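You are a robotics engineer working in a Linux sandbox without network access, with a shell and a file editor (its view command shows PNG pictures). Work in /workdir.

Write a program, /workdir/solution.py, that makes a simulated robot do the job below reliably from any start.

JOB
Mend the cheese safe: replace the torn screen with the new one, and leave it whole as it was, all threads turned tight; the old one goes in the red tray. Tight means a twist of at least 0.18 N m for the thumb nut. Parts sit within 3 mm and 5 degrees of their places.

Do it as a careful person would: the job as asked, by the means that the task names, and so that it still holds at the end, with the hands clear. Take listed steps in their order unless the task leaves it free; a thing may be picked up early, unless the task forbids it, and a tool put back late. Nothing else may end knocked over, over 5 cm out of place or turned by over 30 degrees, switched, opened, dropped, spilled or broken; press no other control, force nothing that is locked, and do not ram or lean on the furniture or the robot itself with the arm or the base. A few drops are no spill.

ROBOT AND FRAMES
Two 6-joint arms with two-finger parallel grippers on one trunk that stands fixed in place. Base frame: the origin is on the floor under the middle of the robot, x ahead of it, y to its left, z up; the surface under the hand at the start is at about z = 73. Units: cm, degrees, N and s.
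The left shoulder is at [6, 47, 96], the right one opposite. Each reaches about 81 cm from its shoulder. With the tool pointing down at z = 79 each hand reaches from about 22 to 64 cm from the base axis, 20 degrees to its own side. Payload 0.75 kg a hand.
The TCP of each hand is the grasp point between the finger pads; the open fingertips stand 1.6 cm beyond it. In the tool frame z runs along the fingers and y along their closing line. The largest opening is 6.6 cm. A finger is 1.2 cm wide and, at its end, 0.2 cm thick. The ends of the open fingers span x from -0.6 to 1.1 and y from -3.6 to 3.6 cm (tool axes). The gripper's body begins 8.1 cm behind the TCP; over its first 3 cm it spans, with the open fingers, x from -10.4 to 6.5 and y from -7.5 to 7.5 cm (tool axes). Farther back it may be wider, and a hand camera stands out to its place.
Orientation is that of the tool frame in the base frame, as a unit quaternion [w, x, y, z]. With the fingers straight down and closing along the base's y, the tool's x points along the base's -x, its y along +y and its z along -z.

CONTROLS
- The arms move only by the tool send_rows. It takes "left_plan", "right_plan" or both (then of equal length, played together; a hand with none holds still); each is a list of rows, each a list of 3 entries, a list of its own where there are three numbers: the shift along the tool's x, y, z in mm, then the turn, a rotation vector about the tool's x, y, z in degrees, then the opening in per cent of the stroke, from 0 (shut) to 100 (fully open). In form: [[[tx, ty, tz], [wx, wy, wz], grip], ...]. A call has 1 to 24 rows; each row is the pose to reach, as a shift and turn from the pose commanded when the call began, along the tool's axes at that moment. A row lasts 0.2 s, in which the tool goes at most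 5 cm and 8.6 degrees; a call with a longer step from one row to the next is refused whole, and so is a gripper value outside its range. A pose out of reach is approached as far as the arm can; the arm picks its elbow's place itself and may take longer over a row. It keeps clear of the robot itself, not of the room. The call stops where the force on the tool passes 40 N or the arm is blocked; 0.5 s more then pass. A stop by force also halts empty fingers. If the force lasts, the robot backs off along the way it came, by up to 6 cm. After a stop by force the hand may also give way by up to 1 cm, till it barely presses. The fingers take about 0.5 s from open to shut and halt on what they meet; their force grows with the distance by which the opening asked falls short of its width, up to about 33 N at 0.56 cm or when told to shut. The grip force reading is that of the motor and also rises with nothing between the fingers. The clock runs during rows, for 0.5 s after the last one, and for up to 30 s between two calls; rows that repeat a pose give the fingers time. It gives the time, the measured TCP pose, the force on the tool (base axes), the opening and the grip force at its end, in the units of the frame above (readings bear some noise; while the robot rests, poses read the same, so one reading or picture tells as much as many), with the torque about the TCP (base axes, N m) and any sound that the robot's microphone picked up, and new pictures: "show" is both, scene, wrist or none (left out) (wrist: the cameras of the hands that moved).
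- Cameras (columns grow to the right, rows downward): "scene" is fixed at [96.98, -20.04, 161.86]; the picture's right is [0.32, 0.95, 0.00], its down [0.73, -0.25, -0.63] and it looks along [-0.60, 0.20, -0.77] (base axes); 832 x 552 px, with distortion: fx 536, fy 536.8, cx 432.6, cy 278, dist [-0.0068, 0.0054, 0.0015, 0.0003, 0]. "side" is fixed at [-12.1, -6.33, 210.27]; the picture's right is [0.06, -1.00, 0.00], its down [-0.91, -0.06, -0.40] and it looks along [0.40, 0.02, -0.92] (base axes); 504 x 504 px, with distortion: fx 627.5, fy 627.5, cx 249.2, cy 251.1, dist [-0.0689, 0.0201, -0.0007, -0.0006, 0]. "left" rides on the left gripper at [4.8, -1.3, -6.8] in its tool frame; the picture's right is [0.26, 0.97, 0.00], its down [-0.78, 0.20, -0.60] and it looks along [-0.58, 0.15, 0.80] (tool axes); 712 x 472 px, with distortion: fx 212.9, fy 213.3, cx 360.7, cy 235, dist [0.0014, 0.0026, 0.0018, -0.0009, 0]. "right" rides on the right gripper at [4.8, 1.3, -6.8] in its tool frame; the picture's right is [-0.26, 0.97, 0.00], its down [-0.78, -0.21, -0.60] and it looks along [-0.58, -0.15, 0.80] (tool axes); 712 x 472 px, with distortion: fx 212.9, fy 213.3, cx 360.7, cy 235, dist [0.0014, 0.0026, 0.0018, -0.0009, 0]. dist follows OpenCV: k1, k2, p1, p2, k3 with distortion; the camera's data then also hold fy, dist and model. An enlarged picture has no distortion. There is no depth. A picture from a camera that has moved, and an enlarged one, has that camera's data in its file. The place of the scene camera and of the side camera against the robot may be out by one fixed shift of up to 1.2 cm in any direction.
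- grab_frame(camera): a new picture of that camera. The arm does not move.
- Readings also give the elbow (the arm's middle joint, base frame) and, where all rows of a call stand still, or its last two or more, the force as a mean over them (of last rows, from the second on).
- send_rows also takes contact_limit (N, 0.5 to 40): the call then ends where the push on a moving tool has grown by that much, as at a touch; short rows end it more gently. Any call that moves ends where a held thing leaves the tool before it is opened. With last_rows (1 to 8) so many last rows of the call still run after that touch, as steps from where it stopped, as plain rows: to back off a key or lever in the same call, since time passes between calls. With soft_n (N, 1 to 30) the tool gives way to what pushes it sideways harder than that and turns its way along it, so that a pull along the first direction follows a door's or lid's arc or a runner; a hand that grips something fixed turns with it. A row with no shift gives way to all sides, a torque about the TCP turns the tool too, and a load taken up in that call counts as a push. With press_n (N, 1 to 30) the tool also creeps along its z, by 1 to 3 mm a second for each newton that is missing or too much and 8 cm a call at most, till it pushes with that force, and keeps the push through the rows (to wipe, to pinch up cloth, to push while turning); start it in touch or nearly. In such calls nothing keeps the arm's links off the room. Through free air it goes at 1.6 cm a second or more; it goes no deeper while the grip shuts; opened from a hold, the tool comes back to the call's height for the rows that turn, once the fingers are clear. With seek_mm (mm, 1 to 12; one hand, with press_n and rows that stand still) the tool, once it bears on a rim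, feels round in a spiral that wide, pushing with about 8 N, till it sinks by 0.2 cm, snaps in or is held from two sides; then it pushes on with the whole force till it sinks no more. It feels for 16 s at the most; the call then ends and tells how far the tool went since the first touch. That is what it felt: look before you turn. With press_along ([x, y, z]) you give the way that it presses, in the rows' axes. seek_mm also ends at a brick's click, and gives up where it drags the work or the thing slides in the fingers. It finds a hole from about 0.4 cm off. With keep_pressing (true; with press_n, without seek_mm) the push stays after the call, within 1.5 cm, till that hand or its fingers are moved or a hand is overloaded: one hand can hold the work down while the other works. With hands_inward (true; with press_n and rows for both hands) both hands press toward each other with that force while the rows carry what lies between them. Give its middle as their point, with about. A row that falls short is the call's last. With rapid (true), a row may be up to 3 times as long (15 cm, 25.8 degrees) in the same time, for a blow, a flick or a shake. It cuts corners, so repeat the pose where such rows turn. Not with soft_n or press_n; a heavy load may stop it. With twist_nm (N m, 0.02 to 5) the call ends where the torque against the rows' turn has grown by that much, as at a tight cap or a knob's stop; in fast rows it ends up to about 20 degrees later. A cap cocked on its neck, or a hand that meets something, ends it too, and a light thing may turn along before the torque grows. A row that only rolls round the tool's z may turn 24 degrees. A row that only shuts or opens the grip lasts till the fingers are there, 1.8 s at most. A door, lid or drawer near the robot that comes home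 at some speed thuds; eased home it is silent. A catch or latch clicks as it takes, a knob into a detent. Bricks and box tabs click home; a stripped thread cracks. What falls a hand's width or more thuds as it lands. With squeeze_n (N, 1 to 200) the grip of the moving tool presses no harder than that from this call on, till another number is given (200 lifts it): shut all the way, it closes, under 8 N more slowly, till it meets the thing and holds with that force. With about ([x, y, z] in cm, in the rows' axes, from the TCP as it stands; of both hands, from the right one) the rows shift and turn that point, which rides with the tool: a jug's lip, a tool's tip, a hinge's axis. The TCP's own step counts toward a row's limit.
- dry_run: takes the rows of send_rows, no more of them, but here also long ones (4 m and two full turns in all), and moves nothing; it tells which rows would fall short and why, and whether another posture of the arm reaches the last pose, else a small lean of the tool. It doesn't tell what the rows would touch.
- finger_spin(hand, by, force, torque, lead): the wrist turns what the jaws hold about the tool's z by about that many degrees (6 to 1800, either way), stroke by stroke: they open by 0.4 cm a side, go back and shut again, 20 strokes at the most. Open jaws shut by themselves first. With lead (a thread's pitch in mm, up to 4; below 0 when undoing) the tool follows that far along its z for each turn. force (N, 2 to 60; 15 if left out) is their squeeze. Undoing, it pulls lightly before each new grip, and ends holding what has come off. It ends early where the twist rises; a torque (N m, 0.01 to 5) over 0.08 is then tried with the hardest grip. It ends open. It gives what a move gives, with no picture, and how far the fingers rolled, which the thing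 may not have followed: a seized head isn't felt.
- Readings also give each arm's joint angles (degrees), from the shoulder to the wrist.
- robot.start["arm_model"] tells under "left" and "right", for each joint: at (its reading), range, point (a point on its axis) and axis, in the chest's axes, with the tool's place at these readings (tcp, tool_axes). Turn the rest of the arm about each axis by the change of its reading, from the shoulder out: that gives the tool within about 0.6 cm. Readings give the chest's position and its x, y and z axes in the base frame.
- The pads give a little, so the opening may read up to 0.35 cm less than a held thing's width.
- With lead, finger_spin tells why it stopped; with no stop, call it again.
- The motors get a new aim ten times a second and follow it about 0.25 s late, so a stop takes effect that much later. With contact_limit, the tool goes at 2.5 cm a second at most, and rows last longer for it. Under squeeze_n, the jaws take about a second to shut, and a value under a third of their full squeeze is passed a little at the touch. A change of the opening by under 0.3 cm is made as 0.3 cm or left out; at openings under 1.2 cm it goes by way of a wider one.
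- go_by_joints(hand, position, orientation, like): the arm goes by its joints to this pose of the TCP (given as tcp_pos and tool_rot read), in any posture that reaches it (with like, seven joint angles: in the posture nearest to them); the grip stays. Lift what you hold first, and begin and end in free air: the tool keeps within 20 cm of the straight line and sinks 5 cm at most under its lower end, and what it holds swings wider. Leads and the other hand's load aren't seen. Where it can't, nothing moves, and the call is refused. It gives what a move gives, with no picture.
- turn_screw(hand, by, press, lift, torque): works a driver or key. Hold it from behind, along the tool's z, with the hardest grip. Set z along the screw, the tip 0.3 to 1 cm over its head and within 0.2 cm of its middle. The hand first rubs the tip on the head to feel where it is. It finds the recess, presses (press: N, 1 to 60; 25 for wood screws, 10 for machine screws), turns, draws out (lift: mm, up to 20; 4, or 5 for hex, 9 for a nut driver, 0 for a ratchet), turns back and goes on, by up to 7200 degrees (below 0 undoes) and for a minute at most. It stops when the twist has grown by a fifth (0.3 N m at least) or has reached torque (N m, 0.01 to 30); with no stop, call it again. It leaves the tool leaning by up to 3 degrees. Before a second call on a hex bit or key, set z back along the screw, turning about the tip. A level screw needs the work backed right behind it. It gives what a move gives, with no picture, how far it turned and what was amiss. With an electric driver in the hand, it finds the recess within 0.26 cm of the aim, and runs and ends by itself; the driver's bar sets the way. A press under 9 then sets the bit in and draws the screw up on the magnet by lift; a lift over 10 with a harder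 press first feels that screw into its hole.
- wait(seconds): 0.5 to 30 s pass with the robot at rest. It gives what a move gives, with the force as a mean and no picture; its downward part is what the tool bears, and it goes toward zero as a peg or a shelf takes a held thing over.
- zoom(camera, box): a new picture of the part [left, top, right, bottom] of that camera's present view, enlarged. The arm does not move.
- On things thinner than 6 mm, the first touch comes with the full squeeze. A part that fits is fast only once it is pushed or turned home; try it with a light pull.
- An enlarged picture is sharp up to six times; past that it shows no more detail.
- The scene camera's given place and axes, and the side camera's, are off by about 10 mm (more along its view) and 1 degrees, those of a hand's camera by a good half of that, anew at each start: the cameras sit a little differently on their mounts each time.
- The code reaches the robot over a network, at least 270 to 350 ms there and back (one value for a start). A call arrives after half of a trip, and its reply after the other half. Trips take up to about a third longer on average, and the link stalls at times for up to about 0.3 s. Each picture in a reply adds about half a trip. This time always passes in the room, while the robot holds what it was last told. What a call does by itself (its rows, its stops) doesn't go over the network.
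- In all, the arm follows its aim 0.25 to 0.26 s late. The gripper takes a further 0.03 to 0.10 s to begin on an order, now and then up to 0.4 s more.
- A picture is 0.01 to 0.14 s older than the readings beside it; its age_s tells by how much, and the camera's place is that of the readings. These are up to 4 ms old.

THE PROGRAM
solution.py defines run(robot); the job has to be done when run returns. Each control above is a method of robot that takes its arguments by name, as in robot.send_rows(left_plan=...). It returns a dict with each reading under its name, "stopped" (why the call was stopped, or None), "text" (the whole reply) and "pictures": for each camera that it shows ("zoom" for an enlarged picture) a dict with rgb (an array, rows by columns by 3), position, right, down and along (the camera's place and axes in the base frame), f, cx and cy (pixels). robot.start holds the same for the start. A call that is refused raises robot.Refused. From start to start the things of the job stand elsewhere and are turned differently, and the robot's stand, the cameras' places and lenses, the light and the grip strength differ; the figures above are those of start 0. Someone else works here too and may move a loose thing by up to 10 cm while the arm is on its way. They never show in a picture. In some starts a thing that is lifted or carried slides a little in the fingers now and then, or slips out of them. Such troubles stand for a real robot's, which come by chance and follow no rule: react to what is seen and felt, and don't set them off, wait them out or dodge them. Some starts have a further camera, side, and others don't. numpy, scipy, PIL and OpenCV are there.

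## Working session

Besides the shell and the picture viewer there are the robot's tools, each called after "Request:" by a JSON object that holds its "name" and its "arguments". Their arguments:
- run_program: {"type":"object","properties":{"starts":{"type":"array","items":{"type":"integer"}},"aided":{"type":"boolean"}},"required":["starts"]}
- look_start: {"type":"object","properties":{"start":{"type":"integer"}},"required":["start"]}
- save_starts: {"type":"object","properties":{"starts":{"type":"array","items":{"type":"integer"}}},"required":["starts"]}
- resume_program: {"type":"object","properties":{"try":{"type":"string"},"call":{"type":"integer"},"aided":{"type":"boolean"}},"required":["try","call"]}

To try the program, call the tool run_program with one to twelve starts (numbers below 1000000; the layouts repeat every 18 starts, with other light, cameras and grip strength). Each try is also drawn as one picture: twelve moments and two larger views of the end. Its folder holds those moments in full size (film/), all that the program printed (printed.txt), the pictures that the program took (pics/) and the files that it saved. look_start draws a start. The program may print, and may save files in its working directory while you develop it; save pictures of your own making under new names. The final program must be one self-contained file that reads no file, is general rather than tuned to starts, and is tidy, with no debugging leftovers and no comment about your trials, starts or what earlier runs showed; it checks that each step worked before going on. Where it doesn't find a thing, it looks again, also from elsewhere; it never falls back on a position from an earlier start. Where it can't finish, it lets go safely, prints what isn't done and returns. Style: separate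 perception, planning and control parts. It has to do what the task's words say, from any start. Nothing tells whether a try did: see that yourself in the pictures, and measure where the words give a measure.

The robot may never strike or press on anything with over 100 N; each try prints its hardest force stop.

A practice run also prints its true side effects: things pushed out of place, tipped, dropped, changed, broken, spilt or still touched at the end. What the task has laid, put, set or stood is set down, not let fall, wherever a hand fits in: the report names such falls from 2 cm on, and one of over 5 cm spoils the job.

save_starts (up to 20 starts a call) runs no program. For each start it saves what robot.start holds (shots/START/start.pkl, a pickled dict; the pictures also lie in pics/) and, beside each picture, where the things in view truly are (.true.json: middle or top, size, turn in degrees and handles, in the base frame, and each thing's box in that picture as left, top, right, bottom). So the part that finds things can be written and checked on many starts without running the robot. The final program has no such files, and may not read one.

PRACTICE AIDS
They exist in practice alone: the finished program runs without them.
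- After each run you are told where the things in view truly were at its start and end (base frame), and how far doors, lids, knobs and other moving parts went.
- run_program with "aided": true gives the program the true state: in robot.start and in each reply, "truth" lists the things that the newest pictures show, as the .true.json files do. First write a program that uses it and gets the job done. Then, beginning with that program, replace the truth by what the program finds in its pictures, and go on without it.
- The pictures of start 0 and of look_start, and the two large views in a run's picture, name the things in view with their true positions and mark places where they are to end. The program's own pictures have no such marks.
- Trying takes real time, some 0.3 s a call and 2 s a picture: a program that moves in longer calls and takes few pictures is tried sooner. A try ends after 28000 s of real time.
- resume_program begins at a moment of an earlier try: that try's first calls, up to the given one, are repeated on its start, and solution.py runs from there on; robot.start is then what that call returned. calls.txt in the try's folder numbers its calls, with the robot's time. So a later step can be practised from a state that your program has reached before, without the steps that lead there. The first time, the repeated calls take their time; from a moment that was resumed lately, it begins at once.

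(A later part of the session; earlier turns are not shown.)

```bash
cd /workdir; cat src/i_job.py
```

```text
# ======================================================================== the job

class Job(Crew):
    """The steps of the mending, in their order. Each can be taken up again from wherever it was broken off."""
    TOUR = [(0, 20, 0, 16), (35, 25, 60, 14), (0, 10, 130, 13), (-35, 25, 0, 14), (0, 15, -70, 13),
            (0, 15, -130, 13), (0, 35, 0, 15)]
    NUTS = ("first nut", "second nut")
    TIGHT, FIRM = 0.18, 0.28

    def __init__(self, robot):
        super().__init__(robot)
        self.slot, self.end, self.studs, self.lost = None, None, {}, {}
        self.undone = dict.fromkeys(self.NUTS, 0.0)

    def steps(self):
        first, second = self.NUTS
        return [("find the safe", self.find_safe), ("find the new screen and the tray", self.find_rest),
                ("take off the first nut", self.take_off, first), ("take off the second nut", self.take_off, second),
                ("take off the roof", self.take_off_roof), ("pull out the torn screen", self.pull_screen),
                ("lay the torn screen in the tray", self.lay_screen), ("put in the new screen", self.put_in_screen),
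                ("put the roof back", self.put_on_roof),
                ("put the second nut back", self.put_on, second), ("tighten the second nut", self.tighten, second),
                ("put the first nut back", self.put_on, first), ("tighten the first nut", self.tighten, first),
                ("draw the hands clear", self.retire)]

    def parent(self, name):
        return self.world.things[name].parent

    # -------------------------------------------------------------------- setbacks

    def attempt(self, step, *args):
        """Do a step; after a setback, get clear, find what has gone astray and do it again."""
        for tries_left in range(4, -1, -1):
            try:
                for name in list(self.lost):
                    self.find_again(name)
                return step(*args)
            except Trouble as trouble:
                NOTE("SETBACK", repr(trouble))
                self.take_stock(trouble)
                if not tries_left:
                    raise

    def take_stock(self, trouble):
        world = self.world
        self.plan.setbacks += 1
        for side, arm in self.arms.items():
            arm.take_in(self.robot.wait(seconds=0.5))
            if arm.empty or not arm.loaded:
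                arm.loaded = False
                for name in world.held(side):
                    self.lost[name] = world.pose(name)
                    world.put(name, "table", self.AWAY, np.zeros(6))
        if isinstance(trouble, Moved) and self.parent(trouble.name) not in OTHER:
            self.lost[trouble.name] = world.pose(trouble.name)
        for side in OTHER:
            try:
                self.withdraw(side)
            except Stopped:
                continue

    def seats(self, name):
        """The places in other things where a part may sit."""
        if name in self.studs:
            return [("safe", self.studs[name] @ shift(z=THREAD))]
        if name == "roof":
            return [("safe", ROOF_SEAT @ frame(rot_z(turn))) for turn in (0, 180)]
        if name in ("torn screen", "new screen"):
            return [("safe", SLOTS[self.slot]), ("holder", HOLDER_SLOT)]
        return []

    def find_again(self, name):
        """Find a thing that has been moved or has slipped from a hand."""
        world, last, shape = self.world, self.lost[name], self.world.shape(name)
        for parent, seat in self.seats(name):
            if norm((world.pose(parent) @ seat - last)[:2, 3]) < 1.5:
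                world.put(name, parent, seat, (0.1, 0.1, 0.3, 1, 1, 0.3), shape)
                if all(picture and world.observe(picture, name, search=True) for picture in self.views(name)):
                    del self.lost[name]
                    return
        area = near(last[:3, 3], 30)
        if name == "holder":
            world.forget("new screen")
            self.find_holder(area)
        elif name in ("safe", "tray"):
            self.find(name, shape, area=area)
            turn = 90 * round((heading(last[:3, 0]) - heading(world.pose(name)[:3, 0])) / 90)
            world.put(name, "table", world.within("table", name) @ frame(rot_z(turn)), on_table(0.15, 0.6))
        else:
            self.find(name, shape, (2, 2, 0.6, 6, 6, 5 * (shape is not NUT)), area)
        NOTE("found", name, step_of(world.pose(name)))
        del self.lost[name]

    # -------------------------------------------------------------------- looking round

    def find_safe(self):
        """Find the safe, and learn the arms' and cameras' errors by looking at it from many sides."""
        world = self.world
        self.find("safe", SHUT_SAFE)
        for side in self.plan.by_distance(world.pose("safe")[:3, 3]):
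            self.retire(OTHER[side])
            for index, (swing, lean, roll, distance) in enumerate(self.TOUR):
                middle = apply(world.pose("safe"), (0, 0, ROOF_TOP))
                picture = self.regard(side, middle, distance, bearings=[self.plan.bearing(side, middle) + swing],
                                      leans=range(lean, 58, 3), rolls=[roll])
                if picture:
                    if index == 0:
                        world.balance(picture)
                    if index in (0, 3):
                        world.observe(picture, side)
                    if not world.observe(picture, "safe", search=index < 3):
                        self.confirm(picture, "safe")
        self.retire()
        for camera in set(world.cameras) - set(OTHER):
            picture = self.look(camera)
            world.observe(picture, "safe", search=True)
            world.balance(picture)
        world.reshape("safe", ROOFED_SAFE)
        self.studs = dict(zip(self.NUTS, sorted(STUDS, key=lambda stud: -min(
            norm((world.pose("safe") @ stud)[:3, 3] - arm.shoulder) for arm in world.arms.values()))))
        for nut, stud in self.studs.items():
            world.put(nut, "safe", stud, (0.08, 0.08, 0.02, 0, 0, 0), NUT)

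    def find_holder(self, area):
        self.find("holder", FULL_HOLDER, area=area)
        self.world.reshape("holder", HOLDER)
        self.world.put("new screen", "holder", HOLDER_SLOT, (0.1, 0.1, 0.05, 0, 1.5, 0.3), SCREEN)

    def find_rest(self):
        world = self.world
        area = (GRID[..., 0] > 18) & ~near(world.pose("safe")[:3, 3], 11)
        self.find_holder(area)
        self.find("tray", TRAY, area=area)
        self.retire()
        for camera in set(world.cameras) - set(OTHER):
            picture = self.look(camera)
            for name in ("tray", "holder", "new screen"):
                world.observe(picture, name, search=name != "new screen")
        self.plan.bare = bare_table(self.survey())
        world.put("roof", "safe", ROOF_SEAT, np.zeros(6), ROOF)
        place = self.plan.upright_hold(knob_grip, "roof", 3.6, self.roof_parking, self.NUTS)[-1]
        world.forget("roof")
        world.put("room for the roof", "table", inv(world.pose("table")) @ place, np.zeros(6), Shape([], ROOF.bulk, []))

    def take(self, name, grip, goal, width):
        """Have a round part in a hand that can bring it to a goal. Returns that hand and the goal's place."""
        world, side = self.world, self.parent(name)
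        if side in OTHER:
            self.feel(side, name)
            place = goal(side, world.within(name, side))
            if place is not None:
                return side, place
            self.park(side, name)
        side, yaw, lean, place = self.plan.upright_hold(grip, name, 3.6, goal)
        NOTE("take", name, side, yaw, lean)
        self.retire(OTHER[side])
        self.approach(side, name, lambda pose: unturned(pose) @ grip(yaw, lean), width + 2)
        self.grasp(side, name, width)
        arm = self.arms[side]
        arm.draw_up(3.6, 0.4)
        self.feel(side, name)
        arm.go(self.plan.overhead(side, arm.pose, arm.pose[2, 3] + 2), 1.0)
        return side, place

    def park(self, side, name):
        place = self.plan.parking(side, name, self.world.within(name, side))
        if place is None:
            raise Trouble(f"there is no room on the table for the {name}")
        self.set_down(side, name, place, 4.6)

    # -------------------------------------------------------------------- nuts

    def height(self, nut):
        """How far a nut stands over the roof."""
        return self.world.within("safe", nut)[2, 3] - ROOF_TOP

    def begin_strokes(self, nut):
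        """Bring one hand round a nut, with the other bearing on the roof so that the safe stays put."""
        world, plan = self.world, self.plan.strokes(nut)
        NOTE("plan", plan.side, plan.lean, plan.yaws[0], plan.yaws[-1])
        helper, touch = self.arms[OTHER[plan.side]], inv(world.pose("safe")) @ plan.helper
        self.retire(plan.side)
        helper.open_to(0)
        self.travel(helper.side, shift(z=4) @ plan.helper)
        self.confirm(self.look(helper.side), "safe")
        helper.go(shift(z=0.8) @ world.pose("safe") @ touch, 1.0)
        helper.go(shift(z=-1.0) @ world.pose("safe") @ touch, 0.3, free=False)
        self.approach(plan.side, nut, lambda _: self.on_nut(nut, plan, np.median(plan.yaws)), 4.0)
        return plan

    def end_strokes(self, plan):
        self.arms[OTHER[plan.side]].rise(3, 0.8, free=False)
        self.retire(OTHER[plan.side])

    def on_nut(self, nut, plan, yaw):
        return shift(*self.world.pose(nut)[:3, 3]) @ nut_grip(yaw, plan.lean, self.height(nut))

    def swing(self, nut, plan, last):
        """Let go of a nut and go round it with open fingers, then see where it stands."""
        arm, pace, middle = self.arms[plan.side], 8 if plan.lean else 20, np.median(plan.yaws)
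        first = middle + wrap(heading(arm.pose[:3, 1]) - 90 - middle)
        arm.open_to(4.0)
        yaws = np.linspace(first, last, int(abs(last - first) / pace) + 2)[1:]
        arm.send(arm.commands_for([self.on_nut(nut, plan, yaw) for yaw in yaws], 1.2 * pace), rapid=True, show="wrist")
        self.world.belief.loosen(nut, (0.01, 0.01, 0.1, 0, 0, 0))
        self.confirm(self.world.picture(plan.side, arm.reply["pictures"][plan.side]), nut)
        arm.settle(self.on_nut(nut, plan, last), 0.25, 0.25, 3)

    def stroke(self, nut, plan, first, last, home, **guard):
        """Take hold of a nut and turn it along its thread, steering it towards the place where it belongs."""
        arm, pace = self.arms[plan.side], 8 if plan.lean else 20
        self.swing(nut, plan, first)
        stray = (home - self.world.pose(nut)[:3, 3]) * (1, 1, 0)
        stray *= 0.45 / max(norm(stray), 0.45)
        climb = np.array([0, 0, PITCH * (last - first) / 360])
        poses = [shift(*climb * share + stray * min(1, 3 * share)) @ self.on_nut(nut, plan, first + share * (last - first))
                 for share in np.linspace(0, 1, int(abs(last - first) / pace) + 2)[1:]]
        commands = [arm.command] + arm.commands_for(poses, 1.2 * pace)
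        arm.send(commands + commands[-1:], [0.0] * (len(commands) + 1), False, rapid=True, **guard)
        NOTE("stroke", nut, round(self.height(nut), 2), stray, arm.twist, arm.reading("force"), arm.opening)
        if arm.opening < NUT_WIDTH / 2:
            raise Moved(nut)

    def take_off(self, nut):
        world = self.world
        if self.parent(nut) == "safe":
            plan = self.begin_strokes(nut)
            arm, home = self.arms[plan.side], world.pose(nut)[:3, 3]
            while self.undone[nut] < THREAD + 0.3 * PITCH or self.height(nut) < THREAD / 2:
                if self.undone[nut] > 3 * THREAD:
                    raise Trouble(f"the {nut} does not come loose")
                self.stroke(nut, plan, plan.yaws[0], plan.yaws[-1], home)
                self.undone[nut] += PITCH * np.ptp(plan.yaws) / 360
            self.undone[nut] = THREAD - PITCH
            self.swing(nut, plan, np.median(plan.yaws))
            self.grasp(plan.side, nut, NUT_WIDTH)
            arm.draw_up(1.8, 0.3)
            arm.go(self.plan.overhead(plan.side, arm.pose, arm.pose[2, 3] + 3), 1.0)
            self.end_strokes(plan)
        if self.parent(nut) in OTHER:
            self.park(self.parent(nut), nut)
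        world.put(nut + " stud", "safe", self.studs[nut], (0.1, 0.1, 0, 0, 0, 0), STUD)

    def put_on(self, nut):
        world, stud = self.world, nut + " stud"

        def goal(side, grip):
            top = world.pose(stud)[:3, 3] + (0, 0, THREAD)
            yaws = self.plan.bearing(side, top) - heading(-grip[:3, 0]) + np.array([0, -20, 20, -40, 40])
            return self.plan.setting(side, grip, [frame(rot_z(yaw), top) for yaw in yaws], 2.5, [nut, stud])

        if self.parent(nut) != "safe":
            side, place = self.take(nut, nut_grip, goal, NUT_WIDTH)
            turn = (inv(world.pose("safe")) @ place)[:3, :3]

            def over_stud(height):
                return frame(turn, apply(world.within("safe", stud), (0, 0, height)))

            self.present(side, nut, over_stud(STUD_TOP - ROOF_TOP))
            self.fit_in(side, nut, over_stud(STUD_TOP - ROOF_TOP), NUT_FITTING)
            self.push_home(side, nut, over_stud(THREAD))
            self.arms[side].open_to(4.2)
            world.put(nut, "safe", unturned(over_stud(THREAD)), (0.08, 0.08, 0.1, 0, 0, 0))
            self.arms[side].rise(4, 1.0)
            if not world.observe(self.look(side), nut):
                raise Moved(nut)
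        world.forget(stud)

    def nip(self, nut, plan, friction):
        """Turn a seated nut on in small steps with the hardest grip. Returns the highest twist that it took."""
        arm, first, twists = self.arms[plan.side], plan.yaws[-1], []
        self.swing(nut, plan, first)
        arm.shut()
        for yaw in first - np.arange(5, min(np.ptp(plan.yaws), 46), 5):
            arm.send(arm.commands_for([self.on_nut(nut, plan, yaw)]) * 2, free=False)
            twists.append((arm.twist - friction) / np.cos(np.radians(plan.lean)))
            if sum(twist > self.FIRM for twist in twists) == 2 or twists[-1] < max(twists) - 0.1 > 0.1:
                break
        NOTE("nip", nut, self.height(nut), friction, np.array(twists))
        return max(twists)

    def tighten(self, nut):
        self.put_on(nut)
        plan, world = self.begin_strokes(nut), self.world
        arm, home = self.arms[plan.side], world.pose(nut)[:3, 3]
        frictions, twists = [0.17], []
        while sum(twist > self.TIGHT + (0.08 if len(twists) < 4 else 0.03) for twist in twists) < 2:
            if len(frictions) * np.ptp(plan.yaws) > 720 * THREAD / PITCH or len(twists) > 15:
                raise Trouble(f"the {nut} does not get tight")
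            try:
                if not twists or twists[-1] < self.TIGHT / 2:
                    self.stroke(nut, plan, plan.yaws[-1], plan.yaws[0], home, twist_nm=0.12)
                    if arm.twist < np.median(frictions) + 0.1 or self.height(nut) > 0.2:
                        frictions.append(arm.twist)
                        continue
            except Stopped:
                if "torque" not in arm.reply["stopped"]:
                    raise
            twists.append(self.nip(nut, plan, np.median(frictions)))
        self.swing(nut, plan, np.median(plan.yaws))
        arm.rise(4, 1.0)
        self.end_strokes(plan)

    # -------------------------------------------------------------------- roof

    def roof_parking(self, side, grip):
        return self.plan.parking(side, "roof", grip)

    def take_off_roof(self):
        world = self.world
        if "roof" not in world.things:
            world.forget("room for the roof")
            world.put("roof", "safe", ROOF_SEAT, (0.05, 0.05, 0.01, 0, 0, 0.3), ROOF)
            world.reshape("safe", open_safe())
        side, place = self.take("roof", knob_grip, self.roof_parking, KNOB_WIDTH)
        world.belief.loosen("safe", on_table(0.2, 1))
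        self.set_down(side, "roof", place, 4.6)

    def put_on_roof(self):
        world = self.world

        def goal(side, grip):
            places = [world.pose("safe") @ ROOF_SEAT @ frame(rot_z(turn)) for turn in (0, 180)]
            places.sort(key=lambda place: abs(wrap(heading(-(place @ grip)[:3, 0]) - self.plan.bearing(side, place[:3, 3]))))
            return self.plan.setting(side, grip, places, 3.5, ["roof"], spare=1.5)

        if self.parent("roof") != "safe":
            side, place = self.take("roof", knob_grip, goal, KNOB_WIDTH)
            seat = ROOF_SEAT @ frame(rot_z(180 * round(heading((inv(world.pose("safe")) @ place)[:3, 0]) / 180)))
            mouth = shift(z=STUD_TOP - POST_TOP) @ seat
            self.present(side, "roof", mouth)
            self.fit_in(side, "roof", mouth, ROOF_FITTING)
            self.push_home(side, "roof", seat)
            self.arms[side].open_to(4.6)
            world.put("roof", "safe", seat, (0.1, 0.1, 0.1, 0.5, 0.5, 0.5))
            self.arms[side].rise(3, 1.0)
            self.confirm(self.look(side), "roof")
            NOTE("seated", step_of(inv(seat) @ world.within("safe", "roof")))
        world.forget("roof")
        world.reshape("safe", ROOFED_SAFE)
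        world.belief.loosen("safe", on_table(0.15, 0.6))

    # -------------------------------------------------------------------- screens

    def find_tear(self):
        """Look at the screens, the nearest first, till one shows a tear from two sides."""
        world = self.world
        for slot in sorted(range(4), key=lambda slot: (world.pose("safe") @ SLOTS[slot])[0, 3]):
            areas = []
            for swing in (-25, 25):
                mesh = world.pose("safe") @ SLOTS[slot] @ shift(z=8)
                facing = heading(mesh[:3, 0] * np.sign(mesh[0, 0] + 1e-6))
                for side in self.plan.by_distance(mesh[:3, 3]):
                    self.retire(OTHER[side])
                    picture = self.regard(side, mesh[:3, 3], 15, bearings=[facing + swing, facing + 180 + swing],
                                          leans=(25, 15, 35, 45))
                    if picture:
                        self.confirm(picture, "safe")
                        areas.append(tear_area(world, picture, slot))
                        break
            NOTE("tear", slot, np.array(areas))
            if areas and min(areas) > 0.8:
                return slot
        raise Trouble("no screen shows a tear")

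    def pull_screen(self):
        world, name = self.world, "torn screen"
        if self.slot is None:
            self.slot = self.find_tear()
            world.reshape("safe", open_safe(self.slot))
            world.put(name, "safe", SLOTS[self.slot], (0.04, 0.04, 0.03, 0, 0, 0), SCREEN)
        if self.parent(name) != "safe":
            return
        for side in self.plan.by_distance(world.pose("tray")[:3, 3])[::-1]:
            hold = self.plan.screen_hold(side, [self.plan.slot_stand(self.slot)])
            if hold:
                break
        else:
            raise Trouble("neither hand can pull the torn screen out")
        self.retire(OTHER[side])
        self.approach(side, name, lambda place: place @ hold[0], 3.0)
        self.grasp(side, name, SCREEN_THICK)
        self.arms[side].draw_up(SCREEN_LIFT, 0.7)
        self.feel(side, name)

    def pass_over(self, name):
        """Pass a screen from the hand that holds it to the other, which takes it by a side bar."""
        world, giver = self.world, self.arms[self.parent(name)]
        taker = self.arms[OTHER[giver.side]]
        place, grip = self.plan.handover(giver.side, world.within(name, giver.side))
        self.retire(taker.side)
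        self.travel(giver.side, self.holding(giver.side, name, place))
        self.feel(giver.side, name)
        taker.open_to(4.0)
        self.travel(taker.side, world.pose(name) @ grip @ shift(z=-7))
        world.track_held(name, [self.look(side) for side in (giver.side, taker.side, "scene")])
        for depth in (3, 0):
            taker.go(world.pose(name) @ grip @ shift(z=-depth), 1.0)
            world.observe(self.look(taker.side), name)
        taker.settle(world.pose(name) @ grip, 0.15, 0.15, 3)
        self.grasp(taker.side, name, SCREEN_THICK)
        giver.open_to(4.0)
        giver.go(giver.pose @ shift(z=-5), 1.0)
        self.retire(giver.side)

    def lay_screen(self):
        world, name = self.world, "torn screen"
        self.pull_screen()
        if self.parent(name) not in OTHER:
            raise Trouble("the torn screen lies on the table")
        if abs(world.within(name, self.parent(name))[2, 3] - SCREEN_TALL / 2) > 3:
            self.pass_over(name)
        side = self.parent(name)
        arm = self.arms[side]
        self.feel(side, name)
        self.travel(side, self.plan.laying(side, world.within(name, side))[0][0])
        self.confirm(self.feel(side, name), "tray")
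        entry, path = self.plan.laying(side, world.within(name, side))
        self.travel(side, entry[0])
        for pose, pace in zip(entry[1:], (1.0, 0.5, 0.3)):
            arm.go(pose, pace, free=pace == 1.0)
        arm.open_to(4.0)
        world.put(name, "tray", self.AWAY, np.zeros(6))
        arm.follow(path, free=False)
        self.look(side)
        self.retire(side)

    def put_in_screen(self):
        world, name = self.world, "new screen"
        if self.parent(name) == "holder":
            for slot, side in product(self.plan.entry_stands(self.slot), self.plan.by_distance(world.pose(name)[:3, 3])):
                holder = Stand([world.pose(name)], 3, self.plan.room(side, (name, OTHER[side])), 0)
                hold = self.plan.screen_hold(side, [holder, slot])
                if hold:
                    break
            else:
                raise Trouble("neither hand can bring the new screen to the safe")
            self.end = inv(world.pose("safe")) @ hold[1][1]
            NOTE("hold", side, slot.lift, slot.spare, step_of(hold[0]))
            self.retire(OTHER[side])
            self.approach(side, name, lambda place: place @ hold[0], 3.0)
            self.grasp(side, name, SCREEN_THICK)
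            self.arms[side].draw_up(3, 0.5)
            self.withdraw(side)
        if self.parent(name) in OTHER:
            side, end = self.parent(name), self.end
            mouth = shift(z=POST_TOP - end[2, 3]) @ end
            self.present(side, name, mouth, 2.0)
            self.fit_in(side, name, mouth, SCREEN_FITTING)
            self.push_home(side, name, end)
            self.arms[side].open_to(2.5)
            seat = shift(z=SLOTS[self.slot][2, 3] - end[2, 3]) @ end
            world.put(name, "safe", seat, (0.05, 0.05, 0.4, 0, 0, 0))
            self.arms[side].rise(5, 1.0)
            self.confirm(self.look(side), name)
            NOTE("seated", step_of(inv(seat) @ world.within("safe", name)))
        if self.parent(name) != "safe":
            raise Trouble("the new screen lies on the table")
        world.forget(name)
        world.reshape("safe", open_safe())
```

```bash
cd /workdir; cat dev/harness.py dev/core.py dev/ed.py dev/v.py; cat dev/t19.py
```

```text
"development only: logging, checkpoints, truth"
import core,time,os,pickle,copy,sys,traceback,re
from core import *
LOG=open('log.txt','a',buffering=1)
def log(*a): print(*a,file=LOG)
CUR={}
class Tap:
    "counts calls and keeps the newest truth"
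    def __init__(s,robot):
        s._r=robot; s.start=robot.start; s.Refused=robot.Refused; s.n=0; s.truth=robot.start.get('truth'); s.t=robot.start.get('time_s',0); s.t0=time.time(); CUR['robot']=s
    def __getattr__(s,name):
        if name.startswith('_'): raise AttributeError(name)
        f=getattr(s._r,name)
        def call(**kw):
            s.n+=1; r=f(**kw)
            if r.get('truth'): s.truth=r['truth']
            s.t=r.get('time_s',s.t)
            for c in r.get('pictures') or {}: open('picidx.txt','a').write(f'{s.n} {c}\n')
            extra={k:v for k,v in r.items() if not k.startswith(('left','right','chest','stopped in')) and k not in('stops so far','text','truth','pictures','time_s','arm_model','taken') and v and name!='zoom'}
            if extra: log(f'  !! call {s.n} {name}',extra)
            return r
        return call
    def __reduce__(s): return (type(None),())
    def tr(s,*names): return ' '.join(f"[{t['name']} {t.get('centre')} {t.get('yaw')} {t.get('tilt')}]" for t in s.truth or [] if t['name'] in names)
last=[None]; SAVE=[True]
def _trace(*a): last[0]=a
def _seen(p,n,f,st,su):
    k=getattr(p,'k',None) or CUR['robot'].n; p.k=k
    log(f'     see {k} {p.camera} {n} {f.share:.2f} {f.count} {st} chi {su:.1f}')
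    if SAVE[0]:
        a=last[0]; pts=a[2].points
        p.dbg=draw(p,apply(f.pose,pts),a[3],im=getattr(p,'dbg',None))
        cv2.imwrite(f'dbg_{k:04d}_{p.camera}.jpg',p.dbg[...,::-1])
def _note(*a):
    r=CUR['robot']
    if a[0] in('hover','ends') and r.truth and 'world' in CUR:
        W=CUR['world']; h=[n for sd in OTHER for n in W.held(sd)][0]; tn={'roof':'safe roof','new screen':'new screen'}.get(h,'thumb nut'); mid={'roof':2,'new screen':6.45}.get(h,.8)
        sf=get(r.truth,'cheese safe'); bel=apply(W.pose(h),(0,0,mid))-apply(W.pose('safe'),(0,0,8.8))
        if sf and get(r.truth,tn): a+=('visionerr',min((bel-(np.array(t['centre'])-sf[0]['centre']) for t in get(r.truth,tn)),key=norm))
    log(f'n{r.n} t{r.t}',*[round(float(x),2) if isinstance(x,float) else x for x in a])
core.TRACE=_trace; core.SEEN=_seen; core.NOTE=NOTE=_note
def rep(A,tag=''):
    log(f"{tag} n{A.robot.n} t{A.robot.t} P{A.pose[:3,3]} F{A.reading('force')} Tq{A.reading('wrist_torque')} o{A.opening} g{A.reading('grip_force')} q{A.joints}")
OPS=[None]; DEPTH=[0]
def _rec(cls,name):
    f=getattr(cls,name)
    def g(s,*a,**k):
        top=DEPTH[0]==0 and OPS[0] is not None and s in (CUR.get('world'),getattr(CUR.get('world'),'belief',None))
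        DEPTH[0]+=1
        try: r=f(s,*a,**k)
        finally: DEPTH[0]-=1
        if top:
            R=CUR['robot']; b=a
            if name=='picture': r.k=R.n; b=(a[0],R.n)
            elif a and isinstance(a[0],Picture): b=(a[0].k,)+a[1:]
            elif name in('track_held','choose'): b=(a[0],[p.k for p in a[1]])+a[2:]
            P_(OPS[0]).dump((name,b,k,dict(CUR['world'].openings),R.n,R.truth if name=='picture' else None)); OPS[0].flush()
        return r
    setattr(cls,name,g)
for _n in 'put hold reshape forget moved_to picture balance observe track_held choose'.split(): _rec(World,_n)
_rec(Belief,'loosen')
def record(job):
    CUR['world']=job.world; OPS[0]=open('ops.pkl','wb'); P_(OPS[0]).dump(job.world)
def replay(run,hook=None,last=1e9,ck=None):
    f=open(f'/workdir/runs/{run}/ops.pkl','rb'); W=U_(f).load(); P=pics(run); got={}; n0=-1
    if ck is not None: n0,job=load(f'{run}/ck_{ck}'); W=job.world
    class R: n=0; t=0; truth=None
    CUR['robot']=R
    while True:
        try: name,a,k,W.openings,R.n,th=U_(f).load()
        except EOFError: return W
        if R.n>last: return W
        if R.n<=n0: continue
        if name=='picture': R.truth=th; got={a[1]:W.picture(a[0],P[a[1]][1]()),**dict(list(got.items())[:5])}; got[a[1]].k=a[1]; r=got[a[1]]
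        elif name=='track_held' and isinstance(a[0],int): a=(a[1],[a[0]]); r=W.track_held(a[0],[got[a[1][0]]])
        elif name in('track_held','choose'): r=getattr(W,name)(a[0],[got[i] for i in a[1]],*a[2:],**k)
        elif name in('balance','observe'): r=getattr(W,name)(got[a[0]],*a[1:],**k)
        else: r=getattr(W.belief if name=='loosen' else W,name)(*a,**k)
        if hook: hook(W,R,name,a,r)
class P_(pickle.Pickler):
    def persistent_id(s,o):
        if isinstance(o,Shape):
            for k,v in vars(core).items():
                if v is o: return k
            for e in (None,0,1,2,3):
                if o.marks and (o is open_safe(e) or o is open_safe()): return f'open_safe({e})' if o is open_safe(e) else 'open_safe()'
class OldThing(tuple):
    def __new__(c,*a): return Thing(a[0],a[1],np.eye(4),a[2]) if len(a)==3 else Thing(*a)
class U_(pickle.Unpickler):
    def find_class(s,m,n): return OldThing if n=='Thing' else super().find_class(m,n)
    def persistent_load(s,k): return eval(k,vars(core))
def ck(name,job):
    with open(f'ck_{name}.pkl','wb') as f: P_(f).dump((job.robot.n,job))
    log('ck',name,job.robot.n)
def load(path):
    n,job=U_(open('/workdir/runs/'+path+'.pkl','rb')).load(); vars(job.plan).setdefault('setbacks',0); vars(job).setdefault('watchers',[]); return n,job
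def unck(robot,path):
    robot.n,job=load(path); job.robot=robot
    for a in job.arms.values(): a.robot=robot
    record(job)
    return job
def state(job):
    W=job.world
    return ' '.join(f"[{n} {W.pose(n)[:3,3]} {heading(W.pose(n)[:3,0]):.0f}]" for n in W.things if W.shape(n).solids and 'stud' not in n)
def play(job,first=0,last=99):
    r=job.robot
    for k,(title,step,*args) in enumerate(job.steps()):
        if not first<=k<=last: continue
        log(f'== {k} {title} n{r.n} t{r.t} real {time.time()-r.t0:.0f}'); ck(str(k),job)
        try: job.attempt(step,*args) if hasattr(job,'attempt') else step(*args)
        except Exception as e:
            log(traceback.format_exc()); print('FAILED',k,title,repr(e)); return False
        log('   believe',state(job))
        if r.truth: log('   truth',' '.join(f"[{t['name']} {t.get('centre')} {t.get('yaw')} {t.get('tilt')}]" for t in r.truth if t['name'] not in('fly screen','scrap tray')))
    log(f'== end n{r.n} t{r.t} real {time.time()-r.t0:.0f}'); ck('end',job); return True

def pics(run):
    "call number -> (camera, loader)"
    idx=[l.split() for l in open(f'/workdir/runs/{run}/picidx.txt')]; fs=sorted(glob.glob(f'/workdir/runs/{run}/pics/*.png'),key=lambda f:int(os.path.basename(f).split('_')[0]))[-len(idx):]
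    return {int(n):(c,lambda f=f,c=c:loadpic(run,int(os.path.basename(f).split('_')[0]),c)) for (n,c),f in zip(idx,fs)}
def auto(robot,last=99):
    "a fresh try, or the checkpoint that matches a resumed one"
    r=Tap(robot); t=robot.start['time_s']
    if not t:
        job=Job(r); record(job); return play(job,0,last)
    best=None
    for f in sorted(glob.glob('/workdir/runs/*/log.txt')):
        for l in open(f):
            m=re.match(r'== (\w+) .*n(\d+) t([\d.]+) real',l)
            if m and abs(float(m[3])-t)<1.5:
                path=f.split('/')[-2]+'/ck_'+m[1]
                try: j=load(path)[1]
                except Exception as e: log(path,repr(e)); continue
                d=max(norm(j.arms[s].reading('tcp_pos')-robot.start[s+'_tcp_pos']) for s in OTHER); log(path,d)
                if d<1.2 and (not best or d<best[2]+.02): best=path,m[1],d
    log('resume',best); job=unck(r,best[0]); return play(job,int(best[1]),last)
import glob,pickle,json,sys,os
TRACE=lambda *a:None
SEEN=lambda *a:None
NOTE=lambda *a:None
for _f in sorted(glob.glob('/workdir/src/[a-z]_*.py')): exec(compile(open(_f).read(),_f,'exec'),globals())
np.set_printoptions(precision=2,suppress=True,linewidth=200)
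def get(th,n): return [t for t in th if t['name']==n]
def truth(s):
    th={}
    for f in glob.glob(f'/workdir/shots/{s}/pics/*.true.json'):
        for t in json.load(open(f))['things']:
            th[(t['name'],tuple(t.get('centre',t.get('top'))))]=t
    return list(th.values())
def safe_frame(t): return frame(rot_z(t['yaw']+90),[t['centre'][0],t['centre'][1],73])
def rpose(r,h):
    q=r[h+'_tool_rot']; return frame(Rotation.from_quat([q[1],q[2],q[3],q[0]]).as_matrix(),r[h+'_tcp_pos'])
def draw(pic,pts,good=None,k=1,im=None):
    if im is None: im=cv2.resize(pic.rgb,None,fx=k,fy=k,interpolation=cv2.INTER_CUBIC)
    for j,p in enumerate(pic.project(pts)):
        if abs(p).max()<5000: cv2.circle(im,tuple(int(round(v*16)) for v in (p+.5)*k-.5),13,(0,255,0) if good is None or good[j] else (255,0,255),-1,cv2.LINE_AA,4)
    return im
def sheet(ims,cols,out='/tmp/m.png'):
    h=max(i.shape[0] for i in ims); w=max(i.shape[1] for i in ims); W=np.zeros((h*((len(ims)+cols-1)//cols),w*cols,3),np.uint8)
    for i,im in enumerate(ims): W[(i//cols)*h:(i//cols)*h+im.shape[0],(i%cols)*w:(i%cols)*w+im.shape[1]]=im
    cv2.imwrite(out,W[...,::-1])

def loadpic(run,n,cam):
    d=json.load(open(f'/workdir/runs/{run}/pics/{n:03d}_{cam}.json')); d['rgb']=cv2.imread(f'/workdir/runs/{run}/pics/{n:03d}_{cam}.png')[...,::-1].copy(); return d
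"tiny editing helpers"
import re
def sub(f,a,b,n=1):
    p='/workdir/src/'+f; s=open(p).read(); assert s.count(a)>=1,(f,a); assert n==0 or s.count(a)==n,(f,a,s.count(a)); open(p,'w').write(s.replace(a,b))
def span_of(s,name):
    m=re.search(r'^( *)(def|class) '+name+r'\b',s,re.M); assert m,name
    ind=len(m[1]); e=re.search(r'\n+(?= {0,%d}[^\s)])'%ind,s[m.end():])
    return m.start(),(m.end()+e.start() if e else len(s.rstrip('\n')))
def fn(f,name,new):
    "replace a def (empty text removes it)"
    p='/workdir/src/'+f; s=open(p).read(); a,b=span_of(s,name)
    s=s[:a]+new.strip('\n')+s[b:] if new else s[:a]+s[b:].lstrip('\n')
    open(p,'w').write(s)
def after(f,name,new):
    p='/workdir/src/'+f; s=open(p).read(); a,b=span_of(s,name); gap='\n\n' if new.lstrip('\n').startswith(' ') else '\n\n\n'
    open(p,'w').write(s[:b]+gap+new.strip('\n')+s[b:])
"compact log: v.py RUN [from_step] [to_step] [-s]"
import sys,re,glob
a=[x for x in sys.argv[1:] if x[0]!='-']; lo=int(a[1]) if len(a)>1 else 0; hi=int(a[2]) if len(a)>2 else 99; k=lo
for f in sorted(glob.glob(f'/workdir/runs/{a[0]}/log.txt')):
    print('#####',f.split('/')[-2]); ns=0
    for l in open(f):
        if l.startswith('== ') and l.split()[1]!='end': k=int(l.split()[1]); ns=0
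        if not lo<=k<=hi or l.startswith('ck'): continue
        if l.startswith('     see') and '-s' not in sys.argv:
            m=re.search(r' (\d\.\d\d) (\d+) \[.*chi (\S+)',l)
            if float(m[1])>=.55 and float(m[3])<30 or '-q' in sys.argv: continue
        if l.startswith(('   believe','   truth')) and '-t' not in sys.argv: continue
        if ' stroke ' in l and '-k' not in sys.argv:
            ns+=1
            if ns>1: continue
        if 'stops so far' in l and 'stopped' not in l: continue
        if l.startswith(('    ^','    ~')): continue
        l=re.sub(r'\s+',' ',l.rstrip()).replace('[ ','[').replace('/workdir/','')
        print(l[:400 if "-t" in sys.argv else 190])
"offline planner test with true poses"
import sys,os; sys.path.insert(0,'/workdir/dev'); os.chdir('/tmp')
from harness import *
def world_of(s):
    st=pickle.load(open(f'/workdir/shots/{s}/start.pkl','rb')); W=World(st); th=truth(s); pl=Planner(W)
    for sd in OTHER: W.joints[sd]=W.arms[sd].inverse(pl.rest(sd))
    T=lambda t,d=0: frame(rot_z(t['yaw']+d),(*t.get('centre',t.get('top'))[:2],0))
    W.put('safe','table',T(get(th,'cheese safe')[0],90),np.zeros(6),open_safe(0))
    W.put('holder','table',T(get(th,'new screen')[0],90),np.zeros(6),HOLDER); W.put('new screen','holder',HOLDER_SLOT,np.zeros(6),SCREEN)
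    W.put('tray','table',T((get(th,'red tray')+get(th,'scrap tray'))[0]),np.zeros(6),TRAY)
    return W,pl
if __name__=='__main__':
  for s in map(int,sys.argv[1:]):
    W,plan=world_of(s); name='new screen'; t=time.time()
    for slot, side in product(plan.entry_stands(0), plan.by_distance(W.pose(name)[:3, 3])):
        hold = plan.screen_hold(side, [Stand([W.pose(name)], 3, plan.room(side, (name, OTHER[side])), 0), slot])
        if hold: break
    print(s,side,slot.lift,slot.spare,hold and (hold[0][1,3].round(1),round(180-tilt(hold[0])),plan.posture(side,shift(z=13)@hold[1][1]@hold[0]).round()),round(time.time()-t))
```

```bash
cd /workdir; grep -n "def route" src/f_plan.py; sed -n 200,232p src/f_plan.py
```

```text
183:    def route(self, side, target, margin=3.0):
            if not all(arm.manages(stop, arm.posture(stop) - (0, 0, 0, 0, 4, 0)) for stop in detour):
                continue
            path = self.joint_path(side, [start, *detour, target])
            tried.append((max(map(shortfall, path)), path))
            if tried[-1][0] <= 0:
                break
        worst, path = min(tried, key=lambda entry: entry[0])
        return path if worst < 0.55 else None

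    def way_out(self, side):
        """The nearest pose above a hand that is well clear of everything."""
        pose, body, room = self.world.pose(side), self.body(side), self.room(side)
        ways = [self.overhead(side, self.swung(side, way, 0.5, 25), 0) for way in raised(pose, *range(0, 17, 2))]
        return next((way for way in ways if body.gap(way, room) > 2), ways[2])

    def rest(self, side, swing=0):
        """A pose out of the other arm's way, from which the hand's camera overlooks the table."""
        shoulder = self.world.arms[side].shoulder
        way = (swing - 25) * np.sign(shoulder[1])
        return frame(pointing(way, 15), shoulder + rot_z(way) @ (24, 0, 14))

    def view(self, side, target, distance, bearings=None, leans=range(10, 61, 5), rolls=(0,)):
        """The route to the first clear pose that points the hand at `target`, or None."""
        body, room = self.body(side), self.room(side)
        for bearing, lean, roll in product(bearings or [self.bearing(side, target)], leans, rolls):
            pose = frame(pointing(bearing, lean) @ rot_z(roll), target) @ shift(z=-distance)
            path = self.fits(side, [pose], body, room, 2.5) and self.route(side, pose)
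            if path:
                return path
        return None

    # -------------------------------------------------------------------- nuts and roof
```

```bash
cd /workdir; for d in runs/029_*; do echo -n "${d#runs/029_}: "; for n in safe holder tray; do awk '/^== 2 /{exit} 1' $d/log.txt | grep " see " | grep -E " (left|right) $n " | head -2 | awk -v n=$n '{printf "%s %s/%s ", n, $5,$6}'; done; echo; done
```

```text
start0: safe 0.93/318 safe 0.93/285 holder 0.94/177 holder 0.81/136 tray 1.00/146 tray 0.99/131 
start1: safe 0.97/284 safe 0.95/310 holder 0.93/153 holder 0.86/180 tray 1.00/135 tray 1.00/127 
start10: safe 0.92/367 safe 0.97/336 holder 0.88/198 holder 0.96/198 tray 1.00/139 tray 1.00/134 
start11: safe 0.93/336 safe 0.94/308 holder 0.94/201 holder 0.87/190 tray 1.00/129 tray 1.00/130 
start14: safe 0.88/333 safe 0.96/309 holder 0.84/162 holder 0.85/135 tray 1.00/132 tray 1.00/152 
start16: safe 0.96/291 safe 0.95/317 holder 0.88/186 holder 0.91/202 tray 0.99/130 tray 1.00/122 
start2: safe 0.96/310 safe 0.91/307 holder 0.95/181 holder 0.86/177 tray 1.00/118 tray 1.00/126 
start3: safe 0.85/281 safe 0.91/298 holder 0.90/198 holder 0.89/228 tray 1.00/126 tray 1.00/122 
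start4: safe 0.31/101 safe 0.23/69 holder 0.92/173 holder 0.78/156 tray 1.00/127 tray 1.00/128 
start5: safe 0.96/293 safe 0.93/304 holder 0.94/213 holder 0.83/202 tray 0.99/132 tray 1.00/123 
start6: safe 0.28/95 safe 0.24/71 holder 0.85/136 holder 0.84/117 tray 1.00/133 tray 1.00/124 
start8: safe 0.91/317 safe 0.95/312 holder 0.95/211 holder 0.72/178 tray 1.00/129 tray 0.98/128 
```

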